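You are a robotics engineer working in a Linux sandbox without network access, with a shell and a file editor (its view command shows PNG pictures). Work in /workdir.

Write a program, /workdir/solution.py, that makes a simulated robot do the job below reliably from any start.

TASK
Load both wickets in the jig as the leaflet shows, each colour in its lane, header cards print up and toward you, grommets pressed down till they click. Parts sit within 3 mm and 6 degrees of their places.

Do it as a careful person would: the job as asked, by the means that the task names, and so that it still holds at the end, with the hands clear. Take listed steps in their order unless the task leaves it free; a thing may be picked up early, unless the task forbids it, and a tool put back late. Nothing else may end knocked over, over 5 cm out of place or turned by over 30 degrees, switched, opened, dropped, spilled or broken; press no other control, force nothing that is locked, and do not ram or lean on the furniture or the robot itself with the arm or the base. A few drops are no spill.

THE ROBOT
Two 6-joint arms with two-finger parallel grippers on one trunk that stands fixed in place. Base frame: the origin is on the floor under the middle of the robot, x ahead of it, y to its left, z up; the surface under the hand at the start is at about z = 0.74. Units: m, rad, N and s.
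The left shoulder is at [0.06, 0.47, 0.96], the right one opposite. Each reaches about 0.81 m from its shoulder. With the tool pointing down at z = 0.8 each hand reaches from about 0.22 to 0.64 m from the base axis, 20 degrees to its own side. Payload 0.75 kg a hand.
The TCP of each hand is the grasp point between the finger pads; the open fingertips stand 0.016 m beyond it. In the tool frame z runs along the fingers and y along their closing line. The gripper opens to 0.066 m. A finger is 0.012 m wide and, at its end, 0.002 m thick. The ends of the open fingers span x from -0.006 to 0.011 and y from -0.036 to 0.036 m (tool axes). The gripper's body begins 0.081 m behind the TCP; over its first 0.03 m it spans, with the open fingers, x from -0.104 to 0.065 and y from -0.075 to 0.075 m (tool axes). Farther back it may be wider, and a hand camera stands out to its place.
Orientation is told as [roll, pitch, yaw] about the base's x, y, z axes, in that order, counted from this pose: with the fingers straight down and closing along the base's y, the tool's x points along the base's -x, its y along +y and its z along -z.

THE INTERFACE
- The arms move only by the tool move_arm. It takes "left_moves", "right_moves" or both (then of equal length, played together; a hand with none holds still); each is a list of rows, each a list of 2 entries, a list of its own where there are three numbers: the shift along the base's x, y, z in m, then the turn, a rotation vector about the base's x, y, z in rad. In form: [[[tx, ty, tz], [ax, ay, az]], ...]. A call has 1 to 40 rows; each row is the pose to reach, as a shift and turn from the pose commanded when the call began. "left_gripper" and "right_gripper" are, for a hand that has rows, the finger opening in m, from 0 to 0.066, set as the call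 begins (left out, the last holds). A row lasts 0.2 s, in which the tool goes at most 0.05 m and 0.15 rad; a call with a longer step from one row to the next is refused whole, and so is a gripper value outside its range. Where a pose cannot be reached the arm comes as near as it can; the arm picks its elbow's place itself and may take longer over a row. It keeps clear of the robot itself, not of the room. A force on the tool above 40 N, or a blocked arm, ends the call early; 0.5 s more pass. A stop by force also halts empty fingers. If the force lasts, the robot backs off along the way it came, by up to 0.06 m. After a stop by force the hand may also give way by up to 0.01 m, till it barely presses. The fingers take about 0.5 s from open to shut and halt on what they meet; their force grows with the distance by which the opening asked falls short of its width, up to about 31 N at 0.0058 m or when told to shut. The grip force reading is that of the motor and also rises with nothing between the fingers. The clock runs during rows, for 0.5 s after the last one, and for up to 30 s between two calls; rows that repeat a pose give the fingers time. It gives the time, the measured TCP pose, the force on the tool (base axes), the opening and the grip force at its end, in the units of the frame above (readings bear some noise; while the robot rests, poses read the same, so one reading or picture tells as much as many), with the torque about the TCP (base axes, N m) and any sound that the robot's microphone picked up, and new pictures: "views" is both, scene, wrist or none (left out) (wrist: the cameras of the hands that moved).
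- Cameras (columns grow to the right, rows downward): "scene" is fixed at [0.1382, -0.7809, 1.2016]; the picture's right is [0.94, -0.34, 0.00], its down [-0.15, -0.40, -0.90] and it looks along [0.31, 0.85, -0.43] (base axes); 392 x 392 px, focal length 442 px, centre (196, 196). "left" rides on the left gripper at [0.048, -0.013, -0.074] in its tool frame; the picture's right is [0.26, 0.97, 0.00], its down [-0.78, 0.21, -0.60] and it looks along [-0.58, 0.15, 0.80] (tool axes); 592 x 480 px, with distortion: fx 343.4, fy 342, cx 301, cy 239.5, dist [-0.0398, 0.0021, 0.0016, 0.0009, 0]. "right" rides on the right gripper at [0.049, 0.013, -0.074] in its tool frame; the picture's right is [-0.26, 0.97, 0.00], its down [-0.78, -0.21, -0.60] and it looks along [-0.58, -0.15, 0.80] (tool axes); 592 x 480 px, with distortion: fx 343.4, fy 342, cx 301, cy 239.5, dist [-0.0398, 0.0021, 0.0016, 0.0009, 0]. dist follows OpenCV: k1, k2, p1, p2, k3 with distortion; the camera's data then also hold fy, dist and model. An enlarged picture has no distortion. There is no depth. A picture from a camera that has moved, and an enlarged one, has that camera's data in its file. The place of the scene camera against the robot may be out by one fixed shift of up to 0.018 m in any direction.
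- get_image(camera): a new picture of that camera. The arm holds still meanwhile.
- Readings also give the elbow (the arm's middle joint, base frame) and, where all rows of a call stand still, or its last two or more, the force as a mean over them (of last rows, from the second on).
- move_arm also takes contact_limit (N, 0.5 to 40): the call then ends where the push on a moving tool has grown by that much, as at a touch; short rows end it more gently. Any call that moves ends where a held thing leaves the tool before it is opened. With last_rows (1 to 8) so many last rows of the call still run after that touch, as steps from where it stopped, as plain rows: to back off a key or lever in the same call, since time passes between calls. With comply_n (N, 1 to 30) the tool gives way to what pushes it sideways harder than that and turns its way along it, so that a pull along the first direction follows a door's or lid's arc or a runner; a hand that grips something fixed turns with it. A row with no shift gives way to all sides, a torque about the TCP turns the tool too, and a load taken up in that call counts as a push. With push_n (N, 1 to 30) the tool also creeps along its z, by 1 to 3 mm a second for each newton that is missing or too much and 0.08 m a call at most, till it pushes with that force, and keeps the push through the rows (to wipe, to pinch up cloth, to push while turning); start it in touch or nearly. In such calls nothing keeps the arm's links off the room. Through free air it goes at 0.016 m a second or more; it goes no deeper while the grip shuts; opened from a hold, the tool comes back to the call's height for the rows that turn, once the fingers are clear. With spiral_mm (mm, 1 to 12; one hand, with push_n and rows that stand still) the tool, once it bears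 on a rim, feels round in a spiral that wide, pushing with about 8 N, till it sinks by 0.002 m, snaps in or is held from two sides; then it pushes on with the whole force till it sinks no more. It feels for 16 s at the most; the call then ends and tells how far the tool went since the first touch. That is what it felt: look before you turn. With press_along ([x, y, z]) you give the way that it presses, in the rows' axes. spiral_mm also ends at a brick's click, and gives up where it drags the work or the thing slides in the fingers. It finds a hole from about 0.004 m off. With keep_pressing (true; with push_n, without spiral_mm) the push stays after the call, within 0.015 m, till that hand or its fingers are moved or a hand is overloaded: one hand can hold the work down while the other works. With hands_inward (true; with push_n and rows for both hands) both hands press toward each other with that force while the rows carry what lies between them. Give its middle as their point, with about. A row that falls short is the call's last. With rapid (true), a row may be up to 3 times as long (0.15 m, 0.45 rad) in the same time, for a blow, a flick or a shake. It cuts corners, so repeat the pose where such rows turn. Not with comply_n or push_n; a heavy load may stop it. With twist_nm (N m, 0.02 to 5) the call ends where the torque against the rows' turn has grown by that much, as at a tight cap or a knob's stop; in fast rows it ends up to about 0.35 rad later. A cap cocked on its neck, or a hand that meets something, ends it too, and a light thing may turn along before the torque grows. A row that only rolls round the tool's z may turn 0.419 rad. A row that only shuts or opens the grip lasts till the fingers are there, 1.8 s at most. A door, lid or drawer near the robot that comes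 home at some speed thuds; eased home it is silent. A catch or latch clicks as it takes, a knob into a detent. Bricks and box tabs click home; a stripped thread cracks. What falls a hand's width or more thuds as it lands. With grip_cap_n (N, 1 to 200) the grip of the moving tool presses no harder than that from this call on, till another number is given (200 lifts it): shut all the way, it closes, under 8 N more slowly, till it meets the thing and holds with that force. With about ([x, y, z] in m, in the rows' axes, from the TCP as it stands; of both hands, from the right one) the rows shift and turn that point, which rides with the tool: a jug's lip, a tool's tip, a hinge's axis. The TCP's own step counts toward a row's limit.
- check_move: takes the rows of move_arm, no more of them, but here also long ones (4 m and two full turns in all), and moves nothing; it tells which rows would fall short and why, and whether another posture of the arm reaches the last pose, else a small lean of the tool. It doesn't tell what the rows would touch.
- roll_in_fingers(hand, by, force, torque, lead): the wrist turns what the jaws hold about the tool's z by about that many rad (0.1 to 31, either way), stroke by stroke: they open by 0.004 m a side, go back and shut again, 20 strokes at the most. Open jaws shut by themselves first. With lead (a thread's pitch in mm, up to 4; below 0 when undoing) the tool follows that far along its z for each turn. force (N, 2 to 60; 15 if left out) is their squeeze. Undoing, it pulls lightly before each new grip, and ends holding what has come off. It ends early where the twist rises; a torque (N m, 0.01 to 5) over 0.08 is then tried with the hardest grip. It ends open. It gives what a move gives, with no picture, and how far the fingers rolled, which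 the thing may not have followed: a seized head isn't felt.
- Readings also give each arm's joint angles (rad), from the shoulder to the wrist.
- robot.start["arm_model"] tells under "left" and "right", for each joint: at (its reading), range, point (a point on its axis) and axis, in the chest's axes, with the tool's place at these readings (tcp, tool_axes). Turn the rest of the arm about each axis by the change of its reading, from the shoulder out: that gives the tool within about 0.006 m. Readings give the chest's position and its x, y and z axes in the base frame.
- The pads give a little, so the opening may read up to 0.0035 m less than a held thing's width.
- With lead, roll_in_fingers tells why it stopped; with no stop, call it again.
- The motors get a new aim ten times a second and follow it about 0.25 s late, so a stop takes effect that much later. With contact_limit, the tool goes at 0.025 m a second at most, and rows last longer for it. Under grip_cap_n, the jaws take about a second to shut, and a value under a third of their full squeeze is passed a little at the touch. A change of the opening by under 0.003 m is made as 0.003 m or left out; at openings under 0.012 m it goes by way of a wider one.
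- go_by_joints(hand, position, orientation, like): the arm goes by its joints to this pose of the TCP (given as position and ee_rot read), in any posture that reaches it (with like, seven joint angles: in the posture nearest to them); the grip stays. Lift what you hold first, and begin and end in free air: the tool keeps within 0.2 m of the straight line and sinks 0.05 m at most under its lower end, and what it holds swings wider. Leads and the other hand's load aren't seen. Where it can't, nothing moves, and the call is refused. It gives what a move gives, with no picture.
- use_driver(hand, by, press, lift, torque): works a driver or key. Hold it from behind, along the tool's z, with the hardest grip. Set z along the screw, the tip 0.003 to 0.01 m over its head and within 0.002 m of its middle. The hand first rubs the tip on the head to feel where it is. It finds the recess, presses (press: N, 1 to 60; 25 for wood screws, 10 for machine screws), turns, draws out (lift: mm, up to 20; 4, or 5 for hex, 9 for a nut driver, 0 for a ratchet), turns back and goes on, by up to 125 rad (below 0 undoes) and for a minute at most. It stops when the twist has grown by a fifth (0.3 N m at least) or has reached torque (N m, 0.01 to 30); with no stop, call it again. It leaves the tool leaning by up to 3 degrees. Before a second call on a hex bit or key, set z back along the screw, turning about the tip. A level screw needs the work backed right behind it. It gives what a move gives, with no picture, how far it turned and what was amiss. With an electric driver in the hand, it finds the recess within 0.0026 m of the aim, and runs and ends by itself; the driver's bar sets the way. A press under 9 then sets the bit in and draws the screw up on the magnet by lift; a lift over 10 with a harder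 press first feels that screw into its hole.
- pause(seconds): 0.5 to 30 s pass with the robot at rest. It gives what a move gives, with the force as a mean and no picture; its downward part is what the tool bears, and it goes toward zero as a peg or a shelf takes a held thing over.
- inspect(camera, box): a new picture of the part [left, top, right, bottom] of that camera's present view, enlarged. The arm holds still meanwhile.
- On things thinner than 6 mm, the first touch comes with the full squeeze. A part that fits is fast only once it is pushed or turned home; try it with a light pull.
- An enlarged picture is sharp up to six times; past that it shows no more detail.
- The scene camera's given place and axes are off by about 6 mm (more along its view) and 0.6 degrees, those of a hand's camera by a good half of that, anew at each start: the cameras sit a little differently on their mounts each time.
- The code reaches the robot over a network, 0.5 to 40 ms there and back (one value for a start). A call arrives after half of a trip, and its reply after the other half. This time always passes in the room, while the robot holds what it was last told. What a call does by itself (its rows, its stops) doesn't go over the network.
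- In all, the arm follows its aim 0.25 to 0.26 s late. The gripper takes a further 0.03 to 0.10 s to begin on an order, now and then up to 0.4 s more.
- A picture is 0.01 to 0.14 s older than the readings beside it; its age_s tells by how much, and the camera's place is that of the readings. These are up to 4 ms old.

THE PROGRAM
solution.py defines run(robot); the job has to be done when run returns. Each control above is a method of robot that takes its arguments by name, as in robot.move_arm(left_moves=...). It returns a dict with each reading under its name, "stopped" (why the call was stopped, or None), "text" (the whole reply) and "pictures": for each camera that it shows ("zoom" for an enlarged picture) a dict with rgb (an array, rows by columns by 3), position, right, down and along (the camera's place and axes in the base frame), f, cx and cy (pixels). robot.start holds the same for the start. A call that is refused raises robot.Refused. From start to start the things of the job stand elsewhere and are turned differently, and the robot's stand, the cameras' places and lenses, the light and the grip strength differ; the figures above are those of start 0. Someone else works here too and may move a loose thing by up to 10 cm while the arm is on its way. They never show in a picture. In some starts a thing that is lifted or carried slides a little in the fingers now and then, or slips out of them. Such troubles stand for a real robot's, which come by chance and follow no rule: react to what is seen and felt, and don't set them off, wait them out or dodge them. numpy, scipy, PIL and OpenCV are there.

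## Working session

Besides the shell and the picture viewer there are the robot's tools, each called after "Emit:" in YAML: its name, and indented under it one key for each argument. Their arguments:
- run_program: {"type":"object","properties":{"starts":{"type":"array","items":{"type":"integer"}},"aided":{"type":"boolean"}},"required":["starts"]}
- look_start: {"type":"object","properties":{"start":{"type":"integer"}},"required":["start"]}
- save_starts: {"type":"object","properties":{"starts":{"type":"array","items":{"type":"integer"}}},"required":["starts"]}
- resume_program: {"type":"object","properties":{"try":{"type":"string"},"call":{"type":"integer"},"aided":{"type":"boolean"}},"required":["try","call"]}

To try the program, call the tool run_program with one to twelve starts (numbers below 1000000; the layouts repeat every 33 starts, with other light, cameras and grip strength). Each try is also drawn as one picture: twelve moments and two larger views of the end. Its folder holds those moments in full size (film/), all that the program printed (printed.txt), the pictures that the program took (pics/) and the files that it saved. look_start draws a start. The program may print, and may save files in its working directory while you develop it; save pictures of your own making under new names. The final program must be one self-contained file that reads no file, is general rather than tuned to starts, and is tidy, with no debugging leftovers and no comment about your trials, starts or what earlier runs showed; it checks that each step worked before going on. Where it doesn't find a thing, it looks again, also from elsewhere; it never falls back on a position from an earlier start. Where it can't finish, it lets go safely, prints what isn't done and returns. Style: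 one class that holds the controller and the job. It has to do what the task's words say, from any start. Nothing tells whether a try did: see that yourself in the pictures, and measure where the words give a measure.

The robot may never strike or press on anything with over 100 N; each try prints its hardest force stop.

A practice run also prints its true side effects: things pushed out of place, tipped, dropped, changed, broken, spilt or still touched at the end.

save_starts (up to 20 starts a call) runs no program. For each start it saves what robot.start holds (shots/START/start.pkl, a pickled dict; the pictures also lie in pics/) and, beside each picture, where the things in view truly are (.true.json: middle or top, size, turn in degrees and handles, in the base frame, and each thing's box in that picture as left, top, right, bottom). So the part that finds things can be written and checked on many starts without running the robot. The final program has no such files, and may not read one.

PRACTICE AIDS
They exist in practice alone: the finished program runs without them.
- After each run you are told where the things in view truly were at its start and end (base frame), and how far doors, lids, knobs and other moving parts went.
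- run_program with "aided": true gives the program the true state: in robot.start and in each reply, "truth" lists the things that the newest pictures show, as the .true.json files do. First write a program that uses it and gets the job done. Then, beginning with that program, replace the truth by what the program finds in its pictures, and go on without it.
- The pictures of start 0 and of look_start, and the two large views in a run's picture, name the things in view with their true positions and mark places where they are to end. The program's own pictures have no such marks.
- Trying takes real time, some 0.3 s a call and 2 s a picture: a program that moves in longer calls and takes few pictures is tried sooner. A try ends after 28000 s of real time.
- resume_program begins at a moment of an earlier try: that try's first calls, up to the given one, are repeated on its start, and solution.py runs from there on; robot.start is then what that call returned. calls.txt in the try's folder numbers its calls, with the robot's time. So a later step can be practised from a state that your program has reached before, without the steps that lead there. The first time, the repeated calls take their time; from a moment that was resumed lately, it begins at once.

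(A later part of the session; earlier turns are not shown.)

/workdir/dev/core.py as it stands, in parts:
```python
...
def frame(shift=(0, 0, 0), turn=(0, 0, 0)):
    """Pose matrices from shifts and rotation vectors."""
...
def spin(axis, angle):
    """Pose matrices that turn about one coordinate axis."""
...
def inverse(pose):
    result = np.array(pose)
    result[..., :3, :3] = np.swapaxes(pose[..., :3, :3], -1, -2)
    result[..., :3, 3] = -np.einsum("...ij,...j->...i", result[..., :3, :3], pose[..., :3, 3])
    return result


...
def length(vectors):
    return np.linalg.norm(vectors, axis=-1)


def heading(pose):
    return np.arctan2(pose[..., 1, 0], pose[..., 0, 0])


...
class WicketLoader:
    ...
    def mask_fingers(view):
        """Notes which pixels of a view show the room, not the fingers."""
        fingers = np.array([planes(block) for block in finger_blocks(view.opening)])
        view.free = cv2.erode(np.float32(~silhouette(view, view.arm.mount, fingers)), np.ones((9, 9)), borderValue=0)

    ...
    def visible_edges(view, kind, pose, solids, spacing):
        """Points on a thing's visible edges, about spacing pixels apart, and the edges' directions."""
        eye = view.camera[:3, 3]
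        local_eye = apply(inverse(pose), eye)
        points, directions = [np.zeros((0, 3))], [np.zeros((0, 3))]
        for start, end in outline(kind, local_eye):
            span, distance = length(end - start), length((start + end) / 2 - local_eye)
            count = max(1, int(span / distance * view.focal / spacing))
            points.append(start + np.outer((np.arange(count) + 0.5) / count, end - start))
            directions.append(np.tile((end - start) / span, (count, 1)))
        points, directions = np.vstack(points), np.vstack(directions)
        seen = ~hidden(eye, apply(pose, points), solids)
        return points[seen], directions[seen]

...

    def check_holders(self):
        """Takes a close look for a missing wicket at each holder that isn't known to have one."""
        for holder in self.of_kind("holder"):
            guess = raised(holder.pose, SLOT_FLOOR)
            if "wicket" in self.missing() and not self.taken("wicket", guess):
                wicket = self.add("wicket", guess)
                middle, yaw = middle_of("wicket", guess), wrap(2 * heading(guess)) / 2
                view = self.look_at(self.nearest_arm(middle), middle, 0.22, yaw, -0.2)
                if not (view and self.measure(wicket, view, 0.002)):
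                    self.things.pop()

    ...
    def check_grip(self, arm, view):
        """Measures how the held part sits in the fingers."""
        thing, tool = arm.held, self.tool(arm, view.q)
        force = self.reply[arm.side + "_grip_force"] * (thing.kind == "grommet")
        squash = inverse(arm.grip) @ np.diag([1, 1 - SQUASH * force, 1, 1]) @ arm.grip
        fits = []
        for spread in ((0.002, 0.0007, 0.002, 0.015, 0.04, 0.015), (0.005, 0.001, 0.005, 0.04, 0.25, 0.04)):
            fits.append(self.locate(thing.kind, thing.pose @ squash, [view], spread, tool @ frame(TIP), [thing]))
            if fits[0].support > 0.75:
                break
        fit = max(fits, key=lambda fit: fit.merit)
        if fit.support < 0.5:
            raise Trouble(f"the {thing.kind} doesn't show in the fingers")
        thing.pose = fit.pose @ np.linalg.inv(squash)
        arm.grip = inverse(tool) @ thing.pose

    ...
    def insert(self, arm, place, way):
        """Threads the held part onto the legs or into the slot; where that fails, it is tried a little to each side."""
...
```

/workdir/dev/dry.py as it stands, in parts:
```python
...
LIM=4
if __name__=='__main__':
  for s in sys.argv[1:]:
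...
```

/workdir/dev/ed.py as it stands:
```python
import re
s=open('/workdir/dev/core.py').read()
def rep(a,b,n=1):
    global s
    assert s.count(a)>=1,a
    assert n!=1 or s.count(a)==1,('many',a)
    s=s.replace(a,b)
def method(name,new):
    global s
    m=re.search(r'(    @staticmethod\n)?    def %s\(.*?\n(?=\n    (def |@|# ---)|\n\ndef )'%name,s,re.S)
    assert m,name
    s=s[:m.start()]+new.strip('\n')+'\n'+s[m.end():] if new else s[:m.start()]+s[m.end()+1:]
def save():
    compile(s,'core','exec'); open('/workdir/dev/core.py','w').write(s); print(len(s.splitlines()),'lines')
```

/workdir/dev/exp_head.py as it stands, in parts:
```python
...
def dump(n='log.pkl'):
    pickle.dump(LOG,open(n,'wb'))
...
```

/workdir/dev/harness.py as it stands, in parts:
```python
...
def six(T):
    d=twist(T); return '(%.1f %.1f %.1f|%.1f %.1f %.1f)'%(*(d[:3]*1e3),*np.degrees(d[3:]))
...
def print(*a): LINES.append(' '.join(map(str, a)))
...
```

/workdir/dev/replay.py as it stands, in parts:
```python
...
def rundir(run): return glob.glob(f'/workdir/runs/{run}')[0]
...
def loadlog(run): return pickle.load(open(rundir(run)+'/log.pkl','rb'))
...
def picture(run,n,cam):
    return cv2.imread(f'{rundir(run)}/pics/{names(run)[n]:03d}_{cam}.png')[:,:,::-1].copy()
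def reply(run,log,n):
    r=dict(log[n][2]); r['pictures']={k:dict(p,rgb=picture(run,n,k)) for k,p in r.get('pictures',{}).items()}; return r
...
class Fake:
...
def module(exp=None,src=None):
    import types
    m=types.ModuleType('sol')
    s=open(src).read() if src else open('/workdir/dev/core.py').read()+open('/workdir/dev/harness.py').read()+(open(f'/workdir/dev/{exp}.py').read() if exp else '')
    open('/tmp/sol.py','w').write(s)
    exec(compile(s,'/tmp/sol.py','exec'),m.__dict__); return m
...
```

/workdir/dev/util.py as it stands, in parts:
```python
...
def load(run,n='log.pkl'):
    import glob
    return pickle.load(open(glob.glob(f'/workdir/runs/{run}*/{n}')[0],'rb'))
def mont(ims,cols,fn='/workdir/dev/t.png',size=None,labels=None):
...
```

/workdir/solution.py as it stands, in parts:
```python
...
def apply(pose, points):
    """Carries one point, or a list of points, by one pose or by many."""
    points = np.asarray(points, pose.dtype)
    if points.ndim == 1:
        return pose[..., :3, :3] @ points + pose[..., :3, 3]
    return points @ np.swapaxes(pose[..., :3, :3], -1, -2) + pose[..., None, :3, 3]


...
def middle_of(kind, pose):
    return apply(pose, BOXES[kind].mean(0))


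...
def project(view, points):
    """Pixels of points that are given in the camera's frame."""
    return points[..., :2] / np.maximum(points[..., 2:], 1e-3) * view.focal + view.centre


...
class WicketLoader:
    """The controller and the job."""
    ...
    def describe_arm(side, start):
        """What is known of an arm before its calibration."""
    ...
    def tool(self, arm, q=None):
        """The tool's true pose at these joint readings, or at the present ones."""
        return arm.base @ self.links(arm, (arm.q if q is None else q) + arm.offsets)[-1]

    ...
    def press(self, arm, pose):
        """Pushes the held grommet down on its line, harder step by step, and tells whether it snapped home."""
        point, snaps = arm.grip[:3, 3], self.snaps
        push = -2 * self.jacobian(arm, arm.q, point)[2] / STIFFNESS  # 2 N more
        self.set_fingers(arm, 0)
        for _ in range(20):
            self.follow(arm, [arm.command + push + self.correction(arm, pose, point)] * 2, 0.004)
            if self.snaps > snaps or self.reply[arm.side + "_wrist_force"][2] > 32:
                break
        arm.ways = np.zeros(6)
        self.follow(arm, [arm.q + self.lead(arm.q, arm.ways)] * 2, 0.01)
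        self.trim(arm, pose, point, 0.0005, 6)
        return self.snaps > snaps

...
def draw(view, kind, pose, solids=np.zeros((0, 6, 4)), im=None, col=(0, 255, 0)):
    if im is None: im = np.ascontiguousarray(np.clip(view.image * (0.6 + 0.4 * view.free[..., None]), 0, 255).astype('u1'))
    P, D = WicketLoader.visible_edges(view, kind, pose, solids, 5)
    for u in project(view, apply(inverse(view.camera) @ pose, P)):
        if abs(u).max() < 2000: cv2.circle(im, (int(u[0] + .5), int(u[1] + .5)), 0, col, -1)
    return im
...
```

```bash
cd /workdir; cat dev/sf.py; grep -n "def showfits" -A22 dev/replay.py; python - <<'E'
import pickle,numpy as np,sys
sys.path.insert(0,'dev')
from replay import *
m=module()
F=pickle.load(open('runs/033_start2/log.pkl','rb'))['fits']
for i,f in enumerate(F):
    if 140<f['views'][-1][0]<430 and i<102: print(i,f['views'][-1][0],f['kind'],'%.2f'%f['support'],m.six(m.inverse(f['guess'])@f['pose']),m.six(m.spin(2,np.pi)@f['pose']) if f['kind']=='wicket' else '') if f['views'][-1][0]<240 or f['views'][-1][0]>400 else 0
E
for s in 4 6; do grep -B12 -A12 Trouble runs/033_start$s/dev.txt | cut -c1-160 | head -34; echo; done
```

```text
import sys; sys.path.insert(0,'/workdir/dev')
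from replay import *
run=sys.argv[1]; m=module(src=rundir(run)+'/solution.py')
crop=int(sys.argv[2]); idx=[int(x) for x in sys.argv[3].split(',')]
showfits(m,run,idx,cols=4 if crop else 3,crop=(crop,) if crop else None,guess=len(sys.argv)>4,size=None if crop else (444,360))
D=loadlog(run)
for i in idx:
    f=D['fits'][i]; n=f['views'][-1][0]; key={'blue':'blue','pink':'pink','wicket':'wicket','grommet':'grommet'}.get(f['kind'],f['kind'])
    print(i,n,m.six(f['pose']),[([round(1000*x) for x in t['centre']],t['yaw'],t['tilt']) for t in D['log'][n][2].get('truth',[]) if key in t['name']])
37:def showfits(m,run,idx,cols=3,size=None,crop=None,fn='/workdir/dev/t.png',guess=False):
38-    D=loadlog(run); st=reply(run,D['log'],0); arms={s:m.WicketLoader.describe_arm(s,st) for s in m.SIDES}; ims=[];lab=[]
39-    for i in idx:
40-        f=D['fits'][i]
41-        for n,side,cam,focal,centre in f['views'][-2:]:
42-            im=cv2.remap(picture(run,n,side),*arms[side].rectify,cv2.INTER_CUBIC); v=m.Record(camera=cam,focal=focal,centre=centre)
43-            z=1
44-            if crop:
45-                c=m.project(v,m.apply(m.inverse(cam)@f['pose'],crop[1] if len(crop)>1 else m.BOXES[f['kind']].mean(0))); z=400/crop[0]
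46-                M=np.array([[z,0,200-z*c[0]],[0,z,200-z*c[1]]]); im=cv2.warpAffine(im,M,(400,400),flags=cv2.INTER_CUBIC); v.focal=focal*z; v.centre=centre*z+M[:,2]
47-            if guess: m.draw(v,f['kind'],f['guess'],im=im,col=(255,255,0))
48-            ims.append(m.draw(v,f['kind'],f['pose'],im=im)); lab.append('#%d [%d] %s %.2f'%(i,n,f['kind'],f['support']))
49-    mont(ims,cols,fn=fn,size=size,labels=lab)
69 142 wicket 0.92 (-0.3 0.5 -0.3|0.0 0.2 0.5) (0.3 -52.5 4.7|0.3 -0.0 -179.5)
70 146 wicket 0.86 (-2.5 -3.0 -0.1|-0.2 0.3 8.3) (-10.2 145.1 3.0|-0.0 -0.4 174.8)
71 149 wicket 0.84 (1.4 -0.2 -1.1|-0.9 -0.3 -3.2) (-11.6 145.4 1.8|0.4 -1.8 171.6)
72 165 wicket 0.86 (-0.3 0.1 0.6|0.2 0.1 -1.0) (-12.6 147.1 40.0|1.1 -1.8 170.4)
73 168 wicket 0.90 (-0.0 0.1 2.1|0.1 0.2 -0.3) (15.6 51.3 35.2|-1.1 0.6 179.5)
74 168 jig 1.00 (0.0 -0.3 -0.2|0.0 0.0 -0.0) 
75 201 wicket 0.85 (0.2 -0.7 0.0|-0.6 -0.3 -0.2) (-1.0 53.3 25.2|0.3 -0.3 179.4)
76 206 wicket 0.84 (0.1 -0.1 -0.3|-0.0 0.0 -0.3) (14.2 51.9 33.3|-0.0 0.3 179.8)
77 206 jig 0.99 (-0.1 -0.2 -0.3|-0.0 0.0 0.1) 
78 233 wicket 0.80 (1.2 -0.7 0.0|-0.5 -1.5 -0.1) (-0.9 54.0 24.8|-1.7 -0.1 -180.0)
79 238 wicket 0.89 (-0.6 -0.7 -0.1|-0.7 -0.5 3.3) (14.8 51.9 33.1|-0.9 0.5 -176.8)
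80 238 jig 0.99 (-0.0 -0.4 -0.3|-0.0 0.0 0.1) 
96 404 wicket 0.82 (0.4 0.2 -0.2|1.0 -0.6 -0.1) (0.6 52.3 25.3|0.7 2.3 179.9)
97 410 wicket 0.58 (0.5 0.2 -0.1|-0.0 -1.1 -0.6) (130.3 -51.3 57.1|1.8 0.3 38.7)
98 410 wicket 0.57 (0.4 -0.5 -0.1|-0.9 -1.0 -0.9) (130.7 -51.9 57.0|1.0 0.1 38.4)
99 421 wicket 0.47 (0.5 -4.2 0.1|1.3 -0.8 -6.3) (133.9 -53.3 26.4|2.7 0.4 33.3)
100 429 wicket 0.22 (-3.8 -0.1 -1.4|0.3 -1.0 12.1) (-3.7 -137.0 3.5|-1.7 -0.5 -167.9)
  [231] thread x23 (0.6 -1.1 1.3)
  [267] thread x29 (0.5 -2.0 -3.4)
  [298] thread x25 (-0.8 1.6 -8.5)
  [313] seated [ 1.4 -1.  -1.7] s0.91 true[-1.  1.  2.] y0 t0 
[313] PICK wick r c0.3 y-0 l5 at(0,0,68)
  [359] thread x28 (0.7 0.0 -7.7)
  [390] seated [0.1 0.4 0.2] s0.94 true[-0. -0. -0.] y0 t0 
[390] PICK back l c2.6 y-0 l20 at(-92,0,-0)
  [426] thread x12 (-0.4 1.3 -9.1)
  [441] seated [ 0.7 -0.4 -0.5] s0.88 true[-2.  0.  1.] y0 t0 
[441] PICK back r c0.8 y-0 l-15 at(-77,0,-1)
  [465] STOPPED stopped in row 7 (right hand): the held thing left the tool; the commanded pose is now the measured one
Trouble: the right arm was stopped: stopped in row 7 (right hand): the held thing left the tool; the commanded pose is now the measured one
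  [476] best_fit backing 7s #108 0.69 0.55 0.82 0.70 0.61 0.84 0.56 0.70 -> 0.82
  [482] best_fit backing 3s #116 0.62 0.52 0.89 0.70 -> 0.89
  [482] FOUND backing [-94. -52.  27.] y0 t1 true[-1.  1.  1.] y0 t0
[482] PICK back r c1.3 y-0 l10 at(-77,0,-1)
  [515] thread x14 (-1.0 -0.7 -8.3)
  [529] seated [-0.5 -0.4 -1.1] s0.90 true[-1. -1.  1.] y0 t0 
[529] PICK blue r c1.6 y-0 l15 at(-92,0,5)
  [557] thread x11 (-0.7 -1.2 -7.1)
  [572] seated [-0.7 -0.  -0.6] s0.95 true[-0.  0.  1.] y0 t0 
[572] PICK pink r c0.6 y-0 l-5 at(-77,0,4)
  [614] thread x25 (-2.3 -1.3 -6.9)
  [630] seated [-0.5  0.3 -0.6] s0.83 true[-1. -0.  1.] y0 t0 

[76] PICK wick l c0.3 y-0 l5 at(0,0,68)
  [118] thread x23 (1.5 -0.3 0.8)
  [145] thread x21 (1.5 -0.6 0.7)
  [179] thread x28 (-0.4 0.3 0.5)
  [205] thread x20 (1.7 -0.3 0.3)
  [222] thread x11 (1.2 -0.2 -0.3)
  [243] thread x15 (1.6 -0.5 -0.4)
  [271] thread x22 (0.6 -0.4 -2.1)
  [302] thread x25 (1.3 -0.3 -1.5)
Trouble: the wicket doesn't go in
[319] PICK wick l c0.5 y-0 l15 at(1,0,50)
  [348] thread x14 (0.3 0.5 -7.0)
  [359] seated [-0.   0.1  0.2] s0.97 true[ 0. -0. -0.] y-1 t0 
[359] PICK wick r c4.4 y30 l30 at(1,-16,50)
  [409] thread x28 (0.1 -0.0 -6.9)
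  [418] seated [ 1.3  0.4 -0.6] s0.94 true[-1. -0.  1.] y0 t0 
[418] PICK back l c1.0 y-0 l-5 at(-77,0,-2)
  [450] thread x12 (-0.4 1.1 -6.3)
  [464] seated [-0.4  0.5 -0.6] s0.80 true[-1.  0.  1.] y0 t0 
[464] PICK back r c4.9 y-0 l-15 at(-77,0,-1) VIA(-214,-76,26,-170)
[490] PICK back l c1.5 y-0 l10 at(-77,0,-1)
  [526] thread x10 (-0.5 1.9 -8.3)
```

```bash
cd /workdir; cat > dev/t11.py <<'E'
import sys; sys.path.insert(0,'/workdir/dev')
from replay import *
run=sys.argv[1]; m=module(src=rundir(run)+'/solution.py'); D=loadlog(run); st=reply(run,D['log'],0); arms={s:m.WicketLoader.describe_arm(s,st) for s in m.SIDES}
ims=[];lab=[]
for i in map(int,sys.argv[2].split(',')):
    f=D['fits'][i]; n,side,cam,focal,centre=f['views'][-1]
    im=cv2.remap(picture(run,n,side),*arms[side].rectify,cv2.INTER_CUBIC); v=m.Record(camera=cam,focal=focal,centre=centre)
    c=m.project(v,m.apply(m.inverse(cam)@f['pose'],(0,0,.012))); z=400/int(sys.argv[3])
    M=np.array([[z,0,200-z*c[0]],[0,z,200-z*c[1]]]); im=cv2.warpAffine(im,M,(400,400),flags=cv2.INTER_CUBIC); v.focal=focal*z; v.centre=centre*z+M[:,2]
    m.draw(v,'wicket',f['pose'],im=im); m.draw(v,'jig',np.eye(4),im=im,col=(255,255,0)); ims.append(im); lab.append('#%d [%d]'%(i,n))
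    print(i,n,m.six(f['pose']),[([round(1000*x) for x in t['centre']],t['yaw'],t['tilt']) for t in D['log'][n][2].get('truth',[]) if 'wicket' in t['name']],D['log'][n][2][side+'_wrist_force'])
mont(ims,3,fn='/workdir/dev/t.png',labels=lab)
E
python dev/t11.py 033_start2 73,75,78,81,87,96 130
```

```text
73 168 (-15.6 -51.3 35.2|0.4 0.7 -0.5) [([480, 152, 786], -90.0, 0), ([466, 49, 817], -96.0, 2)] [-2.5, 3.9, 1.8]
75 201 (1.0 -53.3 25.2|-0.2 -0.2 -0.6) [([480, 152, 786], -90.0, 0), ([482, 48, 807], -96.0, 1)] [0.3, 0.6, 7.3]
78 233 (0.9 -54.0 24.8|0.1 -1.1 0.0) [([480, 152, 786], -90.0, 0), ([482, 47, 807], -95.0, 1)] [-2.1, 3.2, 6.6]
81 260 (0.5 -54.1 25.1|-0.4 -0.4 2.5) [([480, 152, 786], -90.0, 0), ([484, 48, 807], -99.0, 2)] [-4.9, 5.6, 7.1]
87 314 (0.3 -54.3 25.3|-0.1 0.7 0.7) [([480, 152, 786], -90.0, 0), ([484, 47, 807], -100.0, 2)] [0.7, -0.3, 8.0]
96 404 (-0.6 -52.3 25.3|1.5 -0.4 -0.1) [([480, 152, 786], -90.0, 0), ([482, 51, 807], -99.0, 2)] [-4.0, 5.1, 9.0]
```

View /workdir/dev/t.png

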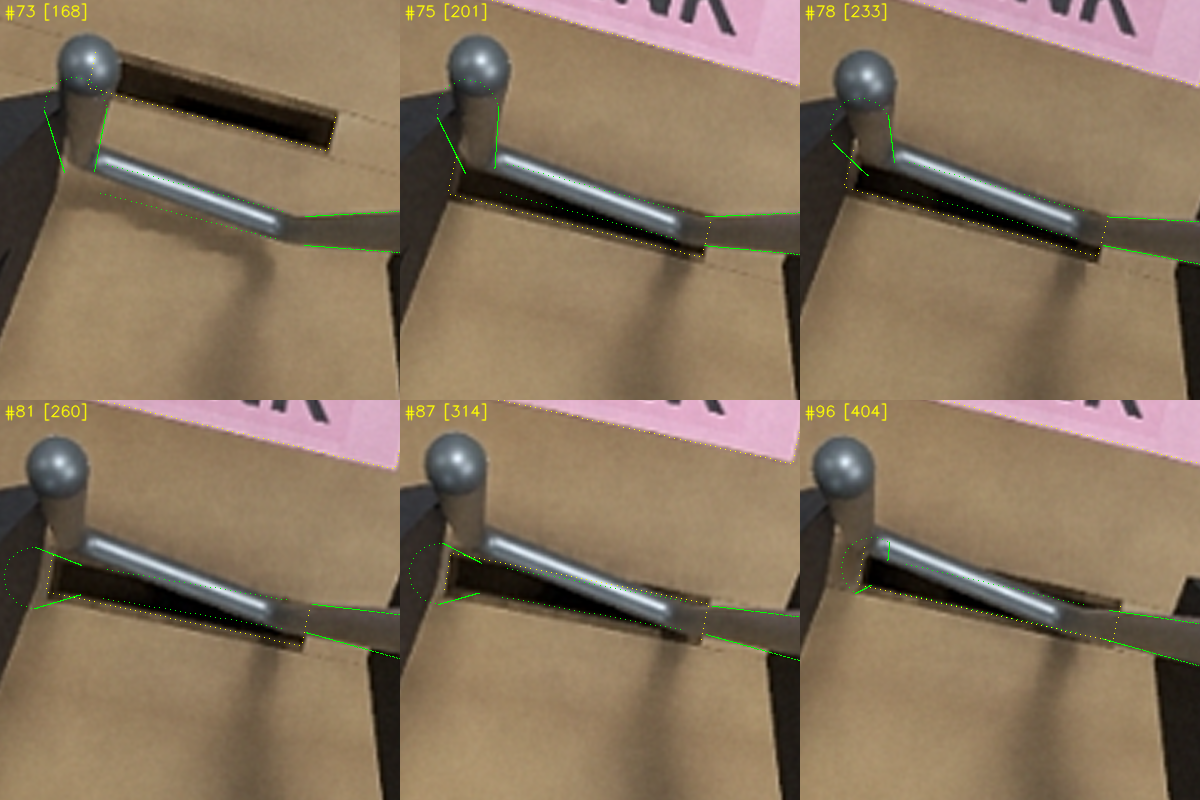

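```bash
cd /workdir; python - <<'E'
import sys
sys.path.insert(0,'dev')
from replay import *
D=loadlog('033_start2')
for n,l in enumerate(D['log']):
    if n>405 and l[2].get('pictures'):
        T=[([round(1000*x) for x in t['centre']],t['yaw'],t['tilt']) for t in l[2].get('truth',[]) if 'wicket' in t['name'] and t['tilt']>1]
        if T and n<470: print(n,T)
E
python dev/sf.py 033_start2 0 99,100,102,103,104,105 | cut -c1-100; cut -c1-150 runs/033_start5/dev.txt | head -24
```

```text
410 [([348, 148, 838], 120.0, 2)]
99 421 (-133.9 53.3 26.4|0.6 -3.6 -146.7) [([480, 152, 786], -90.0, 0), ([349, 145, 807], 121.0, 0)]
100 429 (3.7 137.0 3.5|0.3 -1.2 12.1) [([480, 152, 786], -90.0, 0), ([349, 145, 807], 121.0, 0)]
102 427 (0.1 -53.5 5.8|2.1 -0.6 3.8) [([480, 152, 786], -90.0, 0), ([349, 145, 807], 121.0, 0)]
103 423 (-200.9 -93.5 15.6|-84.3 6.6 7.8) [([480, 152, 786], -90.0, 0), ([349, 145, 807], 121.0, 0)]
104 425 (-200.3 -63.9 23.9|-94.2 6.2 8.0) [([480, 152, 786], -90.0, 0), ([349, 145, 807], 121.0, 0)]
105 425 (-200.8 35.9 23.9|95.0 7.1 -7.7) [([480, 152, 786], -90.0, 0), ([349, 145, 807], 121.0, 0)]
[76] PICK grom l c5.3 y-45 l25 at(0,0,6) VIA(-11,246,0,-31)
[108] PICK wick l c0.9 y-0 l15 at(1,0,50)
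  [149] thread x19 (0.3 0.7 -7.3)
  [163] seated [-0.4  0.1  0.2] s0.94 true[ 0. -0. -0.] y0 t0 
[163] PICK wick r c1.0 y-0 l15 at(1,0,50)
  [198] thread x15 (-0.7 -0.7 -6.6)
  [210] seated [ 0.7 -0.2 -0.6] s0.91 true[-1.  0.  1.] y0 t0 
[210] PICK back l c0.9 y-0 l-0 at(-77,0,-2)
  [229] STOPPED stopped in row 12 (left hand): the held thing left the tool; the commanded pose is now the measured one
  [229] TEXT ['heard: thud']
Trouble: the left arm was stopped: stopped in row 12 (left hand): the held thing left the tool; the commanded pose is now the measured one
  [240] best_fit backing 5s #89 0.06 0.06 0.85 0.66 0.65 0.57 -> 0.85
  [246] best_fit backing 3s #95 0.00 0.00 0.85 0.70 -> 0.85
  [246] FOUND backing [-86. 304.  10.] y-22 t18 true[-0.  1.  0.] y-22 t18
[246] SHOVE
Trouble: the backing can't be reached
[246] SHOVE
Trouble: the backing can't be reached
[246] SHOVE
Trouble: the backing can't be reached
[246] SHOVE
Trouble: the backing can't be reached
[246] SHOVE
Trouble: the backing can't be reached
```

```bash
cd /workdir; python dev/sf.py 033_start5 0 97,97 | cut -c1-200
```

```text
97 246 (-14.7 274.5 7.8|-17.9 3.6 -22.2) [([394, 305, 750], -112.0, 18), ([407, -375, 756], -106.0, 0)]
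97 246 (-14.7 274.5 7.8|-17.9 3.6 -22.2) [([394, 305, 750], -112.0, 18), ([407, -375, 756], -106.0, 0)]
```

View /workdir/dev/t.png

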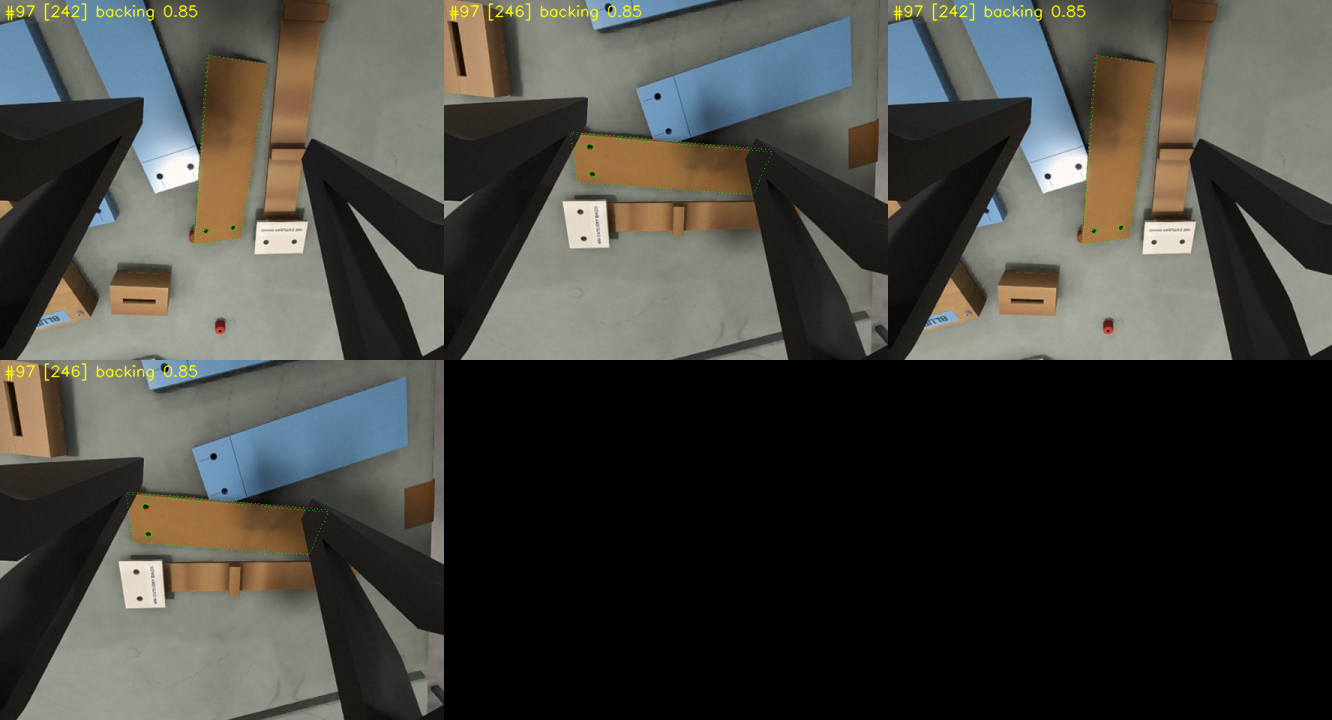

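```bash
cd /workdir; head -8 runs/033_start4/dev.txt | cut -c1-100; python - <<'E'
import pickle,numpy as np,sys
sys.path.insert(0,'dev')
from replay import *
m=module()
for r,a,b in(('033_start6',76,305),('033_start4',100,300)):
  F=pickle.load(open(f'runs/{r}/log.pkl','rb'))['fits']
  print(r,[(i,f['views'][-1][0],f['kind'][0]) for i,f in enumerate(F) if a<f['views'][-1][0]<b])
E
```

```text
[74] PICK wick l c3.7 y-30 l25 at(1,16,50)
  [109] thread x16 (0.5 0.0 -3.2)
  [138] thread x23 (0.4 -1.3 -3.2)
  [160] thread x15 (0.1 -0.5 -3.2)
  [181] thread x15 (0.7 -0.8 -0.7)
  [201] thread x14 (1.2 -0.3 -0.7)
  [231] thread x23 (0.6 -1.1 1.3)
  [267] thread x29 (0.5 -2.0 -3.4)
033_start6 [(63, 80, 'w'), (64, 83, 'w'), (65, 91, 'w'), (66, 95, 'w'), (67, 95, 'j'), (68, 119, 'w'), (69, 124, 'w'), (70, 124, 'j'), (71, 146, 'w'), (72, 151, 'w'), (73, 151, 'j'), (74, 180, 'w'), (75, 185, 'w'), (76, 185, 'j'), (77, 206, 'w'), (78, 211, 'w'), (79, 211, 'j'), (80, 223, 'w'), (81, 228, 'w'), (82, 228, 'j'), (83, 244, 'w'), (84, 249, 'w'), (85, 249, 'j'), (86, 272, 'w'), (87, 277, 'w'), (88, 277, 'j'), (89, 303, 'w')]
033_start4 [(66, 110, 'w'), (67, 115, 'w'), (68, 115, 'j'), (69, 139, 'w'), (70, 145, 'w'), (71, 145, 'j'), (72, 161, 'w'), (73, 166, 'w'), (74, 166, 'j'), (75, 182, 'w'), (76, 187, 'w'), (77, 187, 'j'), (78, 202, 'w'), (79, 208, 'w'), (80, 208, 'j'), (81, 232, 'w'), (82, 238, 'w'), (83, 238, 'j'), (84, 268, 'w'), (85, 273, 'w'), (86, 273, 'j'), (87, 299, 'w')]
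```

```bash
cd /workdir; python dev/t11.py 033_start4 66,69,75 130; cp dev/t.png dev/t_a.png; python dev/t11.py 033_start6 66,68,74 130; python - <<'E'
import cv2,numpy as np
cv2.imwrite('/workdir/dev/t.png',np.vstack([cv2.imread('/workdir/dev/t_a.png'),cv2.imread('/workdir/dev/t.png')]))
E
```

```text
66 110 (0.3 51.2 23.2|0.0 -0.5 0.0) [([478, -48, 807], -88.0, 0), ([454, -239, 786], -83.0, 0)] [-2.1, 2.6, 7.0]
69 139 (-0.0 50.4 23.3|0.0 0.1 -0.1) [([479, -49, 807], -89.0, 0), ([454, -239, 786], -83.0, 0)] [1.7, -0.4, 8.4]
75 182 (0.9 50.4 24.8|0.4 1.9 0.3) [([480, -49, 807], -87.0, 2), ([454, -239, 786], -83.0, 0)] [-1.3, 2.0, 7.2]
66 95 (13.1 52.1 33.5|0.1 -0.5 0.9) [([494, 152, 813], -81.0, 0), ([589, -57, 786], -72.0, 0)] [7.8, -5.8, -1.4]
68 119 (0.6 51.4 27.2|-0.0 0.7 0.5) [([482, 151, 807], -82.0, 1), ([589, -57, 786], -72.0, 0)] [-0.7, 3.1, 10.8]
74 180 (0.7 51.5 25.5|-0.2 -1.7 0.1) [([480, 151, 807], -83.0, 1), ([589, -57, 786], -72.0, 0)] [-2.8, 2.8, 8.6]
```

View /workdir/dev/t.png

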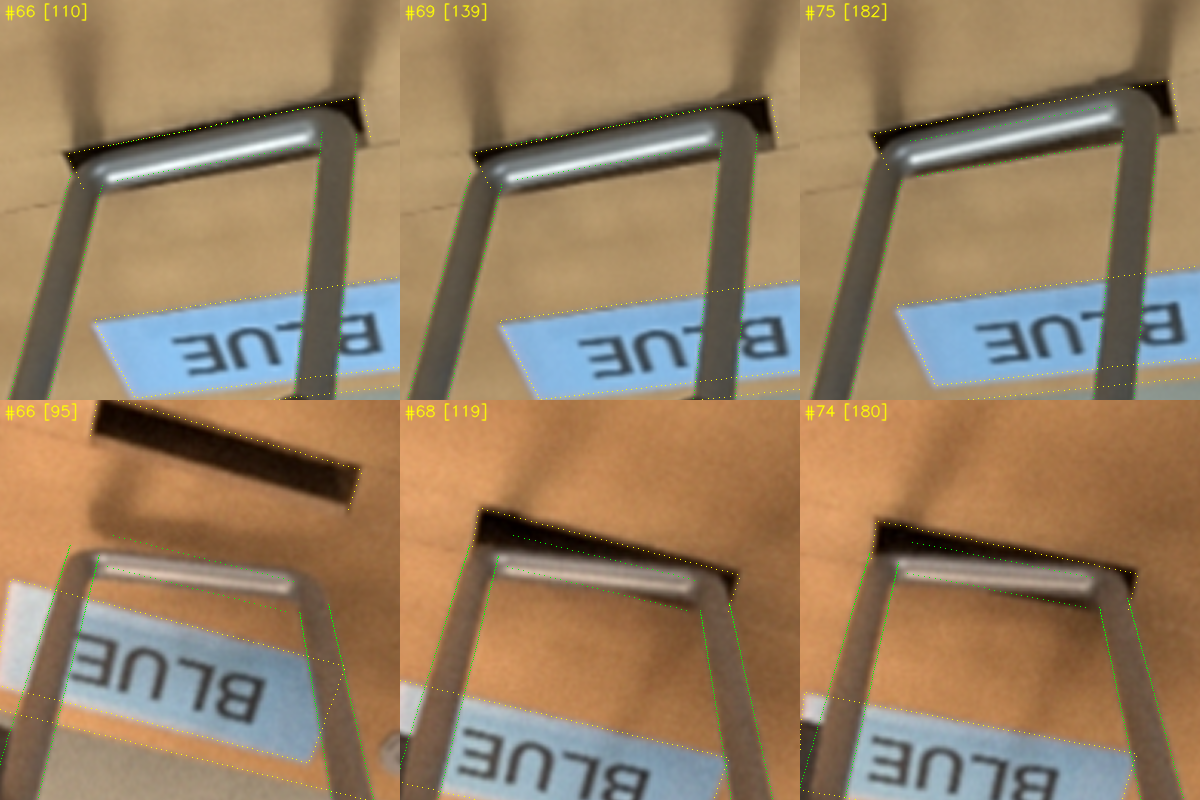

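```bash
cd /workdir; sed -n 1,36p dev/replay.py; cat > dev/collect.py <<'E'
import sys,io,contextlib,copy; sys.path.insert(0,'/workdir/dev')
from replay import *
import json
J=json.load(open('/workdir/dev/jigs.json')); J.update({'3':(.48,.15),'4':(.48,-.1)})
for run in sys.argv[1:]:
    m=module(src=rundir(run)+'/solution.py'); D=loadlog(run); out=[]; old=m.WicketLoader.locate; slot=np.array([*J[str(int(run.split('start')[1])%33)],.74])
    def locate(s,kind,guess,views,spread,pivot=None,without=()):
        f=old(s,kind,guess,views,spread,pivot,without)
        if kind=='wicket':
            fr=sys._getframe(2); who=[]
            while fr and len(who)<4: who.append(fr.f_code.co_name); fr=fr.f_back
            n=views[-1].n; c=slot+m.middle_of(kind,f.pose); T=[t for t in D['log'][n][2].get('truth',[]) if 'wicket' in t['name'] and np.linalg.norm(c-t['centre'])<.02]
            if T:
                a=views[-1].arm
                out.append(dict(run=run,who=who,n=n,guess=guess,spread=spread,pivot=pivot,pose=f.pose,support=f.support,truth=(np.array(T[0]['centre'])-slot,T[0]['yaw']+90,T[0]['tilt']),
                  things=[(t.kind,t.pose) for t in s.things if not any(t is w for w in without)],tool=s.tool(a,views[-1].q),
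                  views=[dict(n=v.n,side=v.arm.side,camera=v.camera,opening=v.opening,mount=v.arm.mount,colour=v.arm.table_colour) for v in views]))
        if len([p for p in s.places if p.thing])>=2 or s.n()>425: raise End
        return f
    m.WicketLoader.locate=locate
    with contextlib.redirect_stdout(io.StringIO()):
        try: m.run(Fake(run))
        except End: pass
    pickle.dump(out,open(f'/workdir/dev/wick_{run}.pkl','wb')); print(run,len(out),flush=True)
E
(python dev/collect.py 033_start2 033_start3 033_start4 033_start5 > /tmp/a.txt 2>&1 &  python dev/collect.py 033_start6 033_start7 033_start8 033_start9 >/tmp/b.txt 2>&1; wait); cat /tmp/a.txt /tmp/b.txt
```

```text
import pickle, glob, sys, cv2, numpy as np
sys.path.insert(0,'/workdir/dev')
from util import mont
def rundir(run): return glob.glob(f'/workdir/runs/{run}')[0]
import functools, os
@functools.cache
def loadlog(run): return pickle.load(open(rundir(run)+'/log.pkl','rb'))
@functools.cache
def names(run):
    files=sorted({int(os.path.basename(f).split('_')[0]) for f in glob.glob(rundir(run)+'/pics/*.png')})
    ns=[i for i,l in enumerate(loadlog(run)['log']) if l[2].get('pictures')]
    assert len(ns)==len(files),(len(ns),len(files))
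    return dict(zip(ns,files))
def picture(run,n,cam):
    return cv2.imread(f'{rundir(run)}/pics/{names(run)[n]:03d}_{cam}.png')[:,:,::-1].copy()
def reply(run,log,n):
    r=dict(log[n][2]); r['pictures']={k:dict(p,rgb=picture(run,n,k)) for k,p in r.get('pictures',{}).items()}; return r
class End(BaseException): pass
class Fake:
    offline=True
    class Refused(Exception): pass
    def __init__(s,run,stop=None):
        s.run=run; s.log=loadlog(run)['log']; s.i=0; s.start=reply(run,s.log,0); s.stop=stop or len(s.log)-1
    def __getattr__(s,name):
        def g(**k):
            s.i+=1
            if s.i>s.stop or s.log[s.i][0]!=name: raise End(f'end at {s.i} {name}')
            if 'refused' in s.log[s.i][2]: raise s.Refused(s.log[s.i][2]['refused'])
            return reply(s.run,s.log,s.i)
        return g
def module(exp=None,src=None):
    import types
    m=types.ModuleType('sol')
    s=open(src).read() if src else open('/workdir/dev/core.py').read()+open('/workdir/dev/harness.py').read()+(open(f'/workdir/dev/{exp}.py').read() if exp else '')
    open('/tmp/sol.py','w').write(s)
    exec(compile(s,'/tmp/sol.py','exec'),m.__dict__); return m
033_start2 32
033_start3 14
033_start4 28
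033_start5 14
033_start6 35
033_start7 14
033_start8 14
033_start9 14
```

```bash
cd /workdir; cat > dev/wick.py <<'E'
import sys,glob; sys.path.insert(0,'/workdir/dev')
from replay import *
m=module()
def cases(pat='*'):
    for fn in sorted(glob.glob(f'/workdir/dev/wick_{pat}.pkl')):
        C=pickle.load(open(fn,'rb')); run=C[0]['run']; D=loadlog(run); job=m.WicketLoader(m.Record(start=reply(run,D['log'],0)))
        for c in C:
            job.things=[m.Record(kind=k,pose=p) for k,p in c['things']]; views=[]
            for v in c['views']:
                arm=job.arms[v['side']=='right']; arm.mount=v['mount']; arm.table_colour=v['colour']
                im=cv2.remap(picture(run,v['n'],v['side']).astype('f4'),*arm.rectify,cv2.INTER_CUBIC,borderMode=cv2.BORDER_REPLICATE)
                w=m.Record(arm=arm,opening=v['opening'],image=cv2.GaussianBlur(im,(0,0),.7),focal=arm.focal,centre=arm.centre,camera=v['camera']); job.mask_fingers(w); views.append(w)
            yield job,c,views
def err(c,pose):
    return np.append((m.middle_of('wicket',pose)-c['truth'][0])*1e3,(np.degrees(m.heading(pose))-c['truth'][1]+90)%180-90)
if __name__=='__main__':
  for fn in sorted(glob.glob('/workdir/dev/wick_*.pkl')):
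    C=pickle.load(open(fn,'rb')); last=None; s=C[0]['run'][4:]
    for c in C:
        w=[x for x in c['who'] if x in('check_holders','reach','pick','aim','insert','seat')]; w=w[0] if w else c['who'][0]
        if w=='insert' or (w=='aim' and last in('insert',)): last=w; continue
        last=w; s+=' | %s %.0f %.0f %.0f y%.0f'%(w[:3],*err(c,c['pose']))
    print(s)
E
python dev/wick.py
```

```text
start2 | che 1 -0 -0 y0 | che 0 0 -2 y1 | rea 0 0 -0 y-2 | rea -0 -0 -0 y-2 | pic -0 -0 1 y-1 | aim 0 0 6 y-0 | sea -0 0 -0 y1 | rea -3 -2 -2 y9 | rea -2 -2 -3 y6 | pic -2 -0 -3 y5 | aim -1 -1 -1 y5 | che 1 4 0 y9 | che 1 5 0 y8 | fit -4 10 0 y2
start3 | che 1 0 0 y0 | che -0 -0 -0 y0 | rea 1 0 0 y0 | rea 1 0 1 y0 | pic 0 1 0 y-0 | aim 0 -0 1 y-0 | sea 0 -0 -1 y0 | rea -0 1 -1 y0 | rea -0 1 -1 y-0 | pic 0 0 -2 y-0 | aim 0 -0 -2 y-1 | sea -0 0 -0 y0
start4 | che 1 -0 1 y0 | che -0 0 0 y0 | rea 1 -1 -0 y-1 | rea 1 -1 -1 y-1 | pic 2 -2 -2 y-2 | aim 1 -1 -3 y-2 | sea 1 -1 -2 y-2 | rea 0 0 0 y-0 | rea 0 0 0 y-0 | pic 1 0 -0 y-1 | aim 0 0 5 y-1 | sea 0 0 0 y0
start5 | che 0 0 -0 y0 | che 1 -0 -1 y-1 | rea -1 1 -0 y0 | rea -1 1 -0 y0 | pic 0 -0 0 y0 | aim -0 -0 1 y0 | sea -0 0 0 y0 | rea 1 1 0 y-2 | rea 1 1 0 y-1 | pic 0 0 0 y-1 | aim 0 -0 0 y0 | sea 1 -0 -1 y0
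start6 | che 0 -0 -0 y0 | che 0 0 -1 y-0 | rea -1 -0 -0 y-2 | rea -1 -0 -0 y-2 | pic -0 -0 1 y-1 | aim -1 0 2 y-8 | che -0 0 -2 y-5 | fit -0 -0 -2 y-0 | rea 0 -1 -2 y0 | rea 0 -1 -1 y1 | pic -0 -0 -1 y1 | aim 0 -1 -0 y1 | sea -0 0 0 y1 | rea 1 1 -2 y1 | rea 1 1 -2 y1 | pic 1 1 -2 y1 | aim 1 1 -2 y1 | sea 1 0 -1 y1
start7 | che 1 0 -1 y0 | che 1 1 -1 y0 | rea 0 0 -0 y-0 | rea -0 -0 0 y-1 | pic -0 -0 0 y1 | aim -0 -0 1 y-0 | sea 1 0 -1 y0 | rea 1 1 -1 y1 | rea 1 1 -1 y1 | pic 2 1 -2 y1 | aim 1 0 1 y1 | sea 0 1 -2 y1
start8 | che 0 1 -0 y1 | che 1 -1 -1 y-2 | rea -0 0 0 y0 | rea -0 0 0 y0 | pic 0 0 -0 y0 | aim -1 -0 0 y0 | sea -0 0 -1 y0 | rea -0 -1 -1 y-2 | rea -0 -1 -1 y-2 | pic 0 -1 -0 y-1 | aim -0 -1 -0 y-1 | sea -0 -0 0 y-0
start9 | che 0 1 -0 y1 | che 1 -1 1 y-2 | rea 1 -0 1 y0 | rea 1 -0 1 y0 | pic 1 0 -1 y-1 | aim 0 -0 -2 y-0 | sea 0 0 -1 y0 | rea 0 1 -1 y-1 | rea 0 1 -1 y-1 | pic -0 -0 1 y-1 | aim -0 -0 1 y0 | sea 1 0 -1 y-1
```

```bash
cd /workdir; cat > dev/w2.py <<'E'
from wick import *
import time
rng=np.random.default_rng(1)
def inhand(job,c,views,guess):
    t=m.Record(kind='wicket',pose=guess); arm=views[0].arm; arm.held=t; arm.grip=m.inverse(c['tool'])@guess
    job.tool=lambda a,q=None:c['tool']; views[0].q=None; job.reply={'left_grip_force':30,'right_grip_force':30}
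    try: job.check_grip(arm,views[0])
    except m.Trouble: return None
    return t.pose
R=[];k=0
for job,c,views in cases():
    if c['who'][0] not in('aim','insert','pick'): continue
    k+=1
    if c['run'][-1] in '246' and c['who'][0]=='insert': continue
    if c['run'][-1]=='2' and c['n']>165: continue
    # a guess near the truth, then slid
    e=err(c,c['pose']); good=m.frame(-e[:3]*1e-3*(abs(e[:3])>1.5))@c['pose']@m.spin(2,-np.radians(e[3])*(abs(e[3])>1.5))
    piv=c['tool']@m.frame(m.TIP); row=[]
    for g in [c['guess']]+[piv@m.frame(rng.normal(size=3)*(.002,0,.003),rng.normal(size=3)*(.005,.05,.08))@m.inverse(piv)@good for _ in range(2)]:
        p=inhand(job,c,views,g); row.append(err(c,p) if p is not None else np.full(4,99))
    R.append(row)
    bad=[(abs(r)>(2,2,2.5,2.5)).any() for r in row]
    if any(bad) and len(sys.argv)>1: print(c['run'][4:],c['n'],c['who'][0],*[r.round().astype(int) for r in row])
R=np.array(R); bad=(abs(R)>(2,2,2.5,2.5)).any(-1); print(len(R),'bad',bad.sum(0),'rms real',np.sqrt((np.clip(R[:,0],-5,5)**2).mean(0)).round(2),'slid',np.sqrt((np.clip(R[:,1:],-5,5)**2).mean((0,1))).round(2))
E
cd dev; time python w2.py; cd ..; python - <<'E'
import sys; sys.path.insert(0,'/workdir/dev')
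from ed import *
rep('''            span, distance = length(end - start), length((start + end) / 2 - local_eye)
            count = max(1, int(span / distance * view.focal / spacing))
            points.append(start + np.outer((np.arange(count) + 0.5) / count, end - start))
            directions.append(np.tile((end - start) / span, (count, 1)))''','''            span, distance = length(end - start), length((start + end) / 2 - local_eye)
            slant = np.sqrt(max(1 - ((end - start) @ ((start + end) / 2 - local_eye) / span / distance) ** 2, 0))
            count = max(1, int(span * slant / distance * view.focal / spacing))
            points.append(start + np.outer((np.arange(count) + 0.5) / count, end - start))
            directions.append(np.tile((end - start) / span, (count, 1)))''')
rep('''            if fits[0].support > 0.75:
                break
        fit = max(fits, key=lambda fit: fit.merit)''','''        fit = fits[int(fits[1].merit > fits[0].merit + 0.08 * fits[0].count)]''')
rep("(0.005, 0.001, 0.005, 0.04, 0.25, 0.04))","(0.004, 0.001, 0.005, 0.03, 0.15, 0.1))")
save()
E
cd dev; python w2.py v
```

```text
1636 linesTraceback (most recent call last):
  File "/workdir/dev/w2.py", line 24, in <module>
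    R=np.array(R); bad=(abs(R)>(2,2,2.5,2.5)).any(-1); print(len(R),'bad',bad.sum(0),'rms real',np.sqrt((np.clip(R[:,0],-5,5)**2).mean(0)).round(2),'slid',np.sqrt((np.clip(R[:,1:],-5,5)**2).mean((0,1))).round(2))
                        ^^^^^^^^^^^^^^^^^^^^
ValueError: operands could not be broadcast together with shapes (0,) (4,) 

real	0m8.108s
user	0m8.259s
sys	0m0.625s
Traceback (most recent call last):
  File "/workdir/dev/w2.py", line 24, in <module>
    R=np.array(R); bad=(abs(R)>(2,2,2.5,2.5)).any(-1); print(len(R),'bad',bad.sum(0),'rms real',np.sqrt((np.clip(R[:,0],-5,5)**2).mean(0)).round(2),'slid',np.sqrt((np.clip(R[:,1:],-5,5)**2).mean((0,1))).round(2))
                        ^^^^^^^^^^^^^^^^^^^^
ValueError: operands could not be broadcast together with shapes (0,) (4,) 
```

```bash
cd /workdir/dev; sed -i "s/c\['who'\]\[0\]/c['who'][1]/g" w2.py; sed -i "s/^m=module()/import os\nm=module(src=os.environ.get('SRC'))/" wick.py; (SRC=/workdir/runs/033_start2/solution.py python w2.py > /tmp/a.txt & sleep 1; python w2.py v > /tmp/b.txt; wait); cat /tmp/a.txt /tmp/b.txt
```

```text
58 bad [18 34 39] rms real [0.98 0.65 1.7  2.26] slid [1.26 0.7  2.34 3.02]
start2 94 aim [0 0 5 0] [0 0 5 1] [-1  1  1 -5]
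start3 142 insert [0 0 1 0] [ 0  0 -1  2] [ 1  0 -3  5]
start3 172 aim [ 0  0 -2 -1] [ 0 -1 -2 -1] [ 0 -1 -3 -1]
start3 193 insert [ 0 -1 -1 -1] [ 1 -2 -1 -2] [ 2 -2  1 -2]
start4 90 pick [ 2 -2 -2 -2] [  1  -1 -11   0] [ 2 -1 -1 -1]
start4 93 aim [ 1 -1 -3 -2] [-2  0  1  2] [ 0 -1  4  0]
start4 115 aim [ 2 -1 -3 -2] [ 2 -1 -3 -2] [ 2 -1  1 -4]
start4 145 aim [ 2 -1 -3 -1] [ 2 -1  2 -1] [ 2 -2 -1 -1]
start4 166 aim [ 1 -1 -2 -1] [ 2 -1  1 -2] [ 4 -2  0 -6]
start4 187 aim [ 3 -1  0 -3] [-1  1  3  3] [ 3 -1  0 -3]
start4 208 aim [ 2 -2  2 -3] [ 1 -1 -1 -1] [ 1 -1 -3 -2]
start4 238 aim [ 2 -1 -3 -2] [0 0 1 1] [ 1 -1 -1  0]
start4 273 aim [ 2 -1 -3 -3] [ 1 -1  1 -3] [ 0 -1  4 -2]
start4 328 pick [1 0 0 0] [ 1  0  0 -1] [0 0 3 4]
start4 331 aim [ 0  0  4 -1] [ 0  0 -1  2] [ 0  0  5 -1]
start5 127 pick [0 0 0 0] [0 0 0 0] [ 1 -1 -2  4]
start5 130 aim [0 0 1 0] [0 0 1 1] [0 0 3 0]
start5 178 pick [ 0  0  0 -1] [ 1  0  0 -4] [0 0 1 0]
start5 183 aim [0 0 0 0] [0 0 1 1] [ 1  0 -2 -6]
start6 95 aim [ 0  0  1 -1] [-1  0  3 -3] [ 0 -1  0  3]
start6 124 aim [-1  0  0 -7] [ 0  0  1 -1] [ 0  0 -3  2]
start6 151 aim [ 0  0 -1 -7] [ 0  0  1 -2] [ 0 -1  8  0]
start6 185 aim [ 1  0 -4  0] [1 1 3 0] [ 0  1  0 -4]
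start6 211 aim [ 0  0 -1 -6] [ 1  0 -3  3] [ 1  0 -1  1]
start6 228 aim [ 1  0 -1 -1] [ 1  0 -3  4] [ 0  0  1 -2]
start6 277 aim [ 0  0 -2 -5] [1 0 0 1] [ 1  0 -1  2]
start6 334 aim [ 0 -1  0  1] [ 1 -1 -1  3] [ 1 -1 -1  3]
start6 378 pick [ 1  1 -2  1] [ 0  0 -4  0] [ 0  0 -5  0]
start7 145 aim [0 0 1 0] [ 0 -1 -1  9] [0 0 1 0]
start7 164 insert [0 0 1 0] [-1  0  4 -1] [0 0 1 1]
start7 190 pick [ 2  1 -2  1] [ 1  0 -3 -1] [ 0  0 -3 -2]
start7 193 aim [ 1  0 -2  1] [1 0 4 0] [ 1  0 -2  1]
start7 216 insert [1 0 1 1] [1 0 3 1] [2 0 1 3]
start8 148 pick [0 0 0 0] [0 0 0 0] [ 0  0 -1 -3]
start8 151 aim [-1  0  0  0] [-1  0  0  0] [ 0  0 -1  8]
start8 164 insert [0 0 0 0] [0 0 0 1] [ 0  0 -1  4]
start8 190 pick [ 0 -1  0 -1] [-2  0  2  5] [-2  0  1  5]
start8 211 insert [ 0 -1 -1 -1] [ 1 -1 -2 -4] [ 0 -1  0  1]
start9 96 pick [ 2  0 -2 -1] [ 1  0 -3  0] [ 1  0 -1 -1]
start9 99 aim [ 1  0 -3 -1] [ 2 -1 -3 -2] [ 0  0 -2  0]
start9 165 insert [0 0 0 0] [-1  0  2  3] [ 0  0  0 -1]
58 bad [15 23 27] rms real [0.95 0.65 1.7  1.73] slid [0.93 0.62 1.92 2.15]
```

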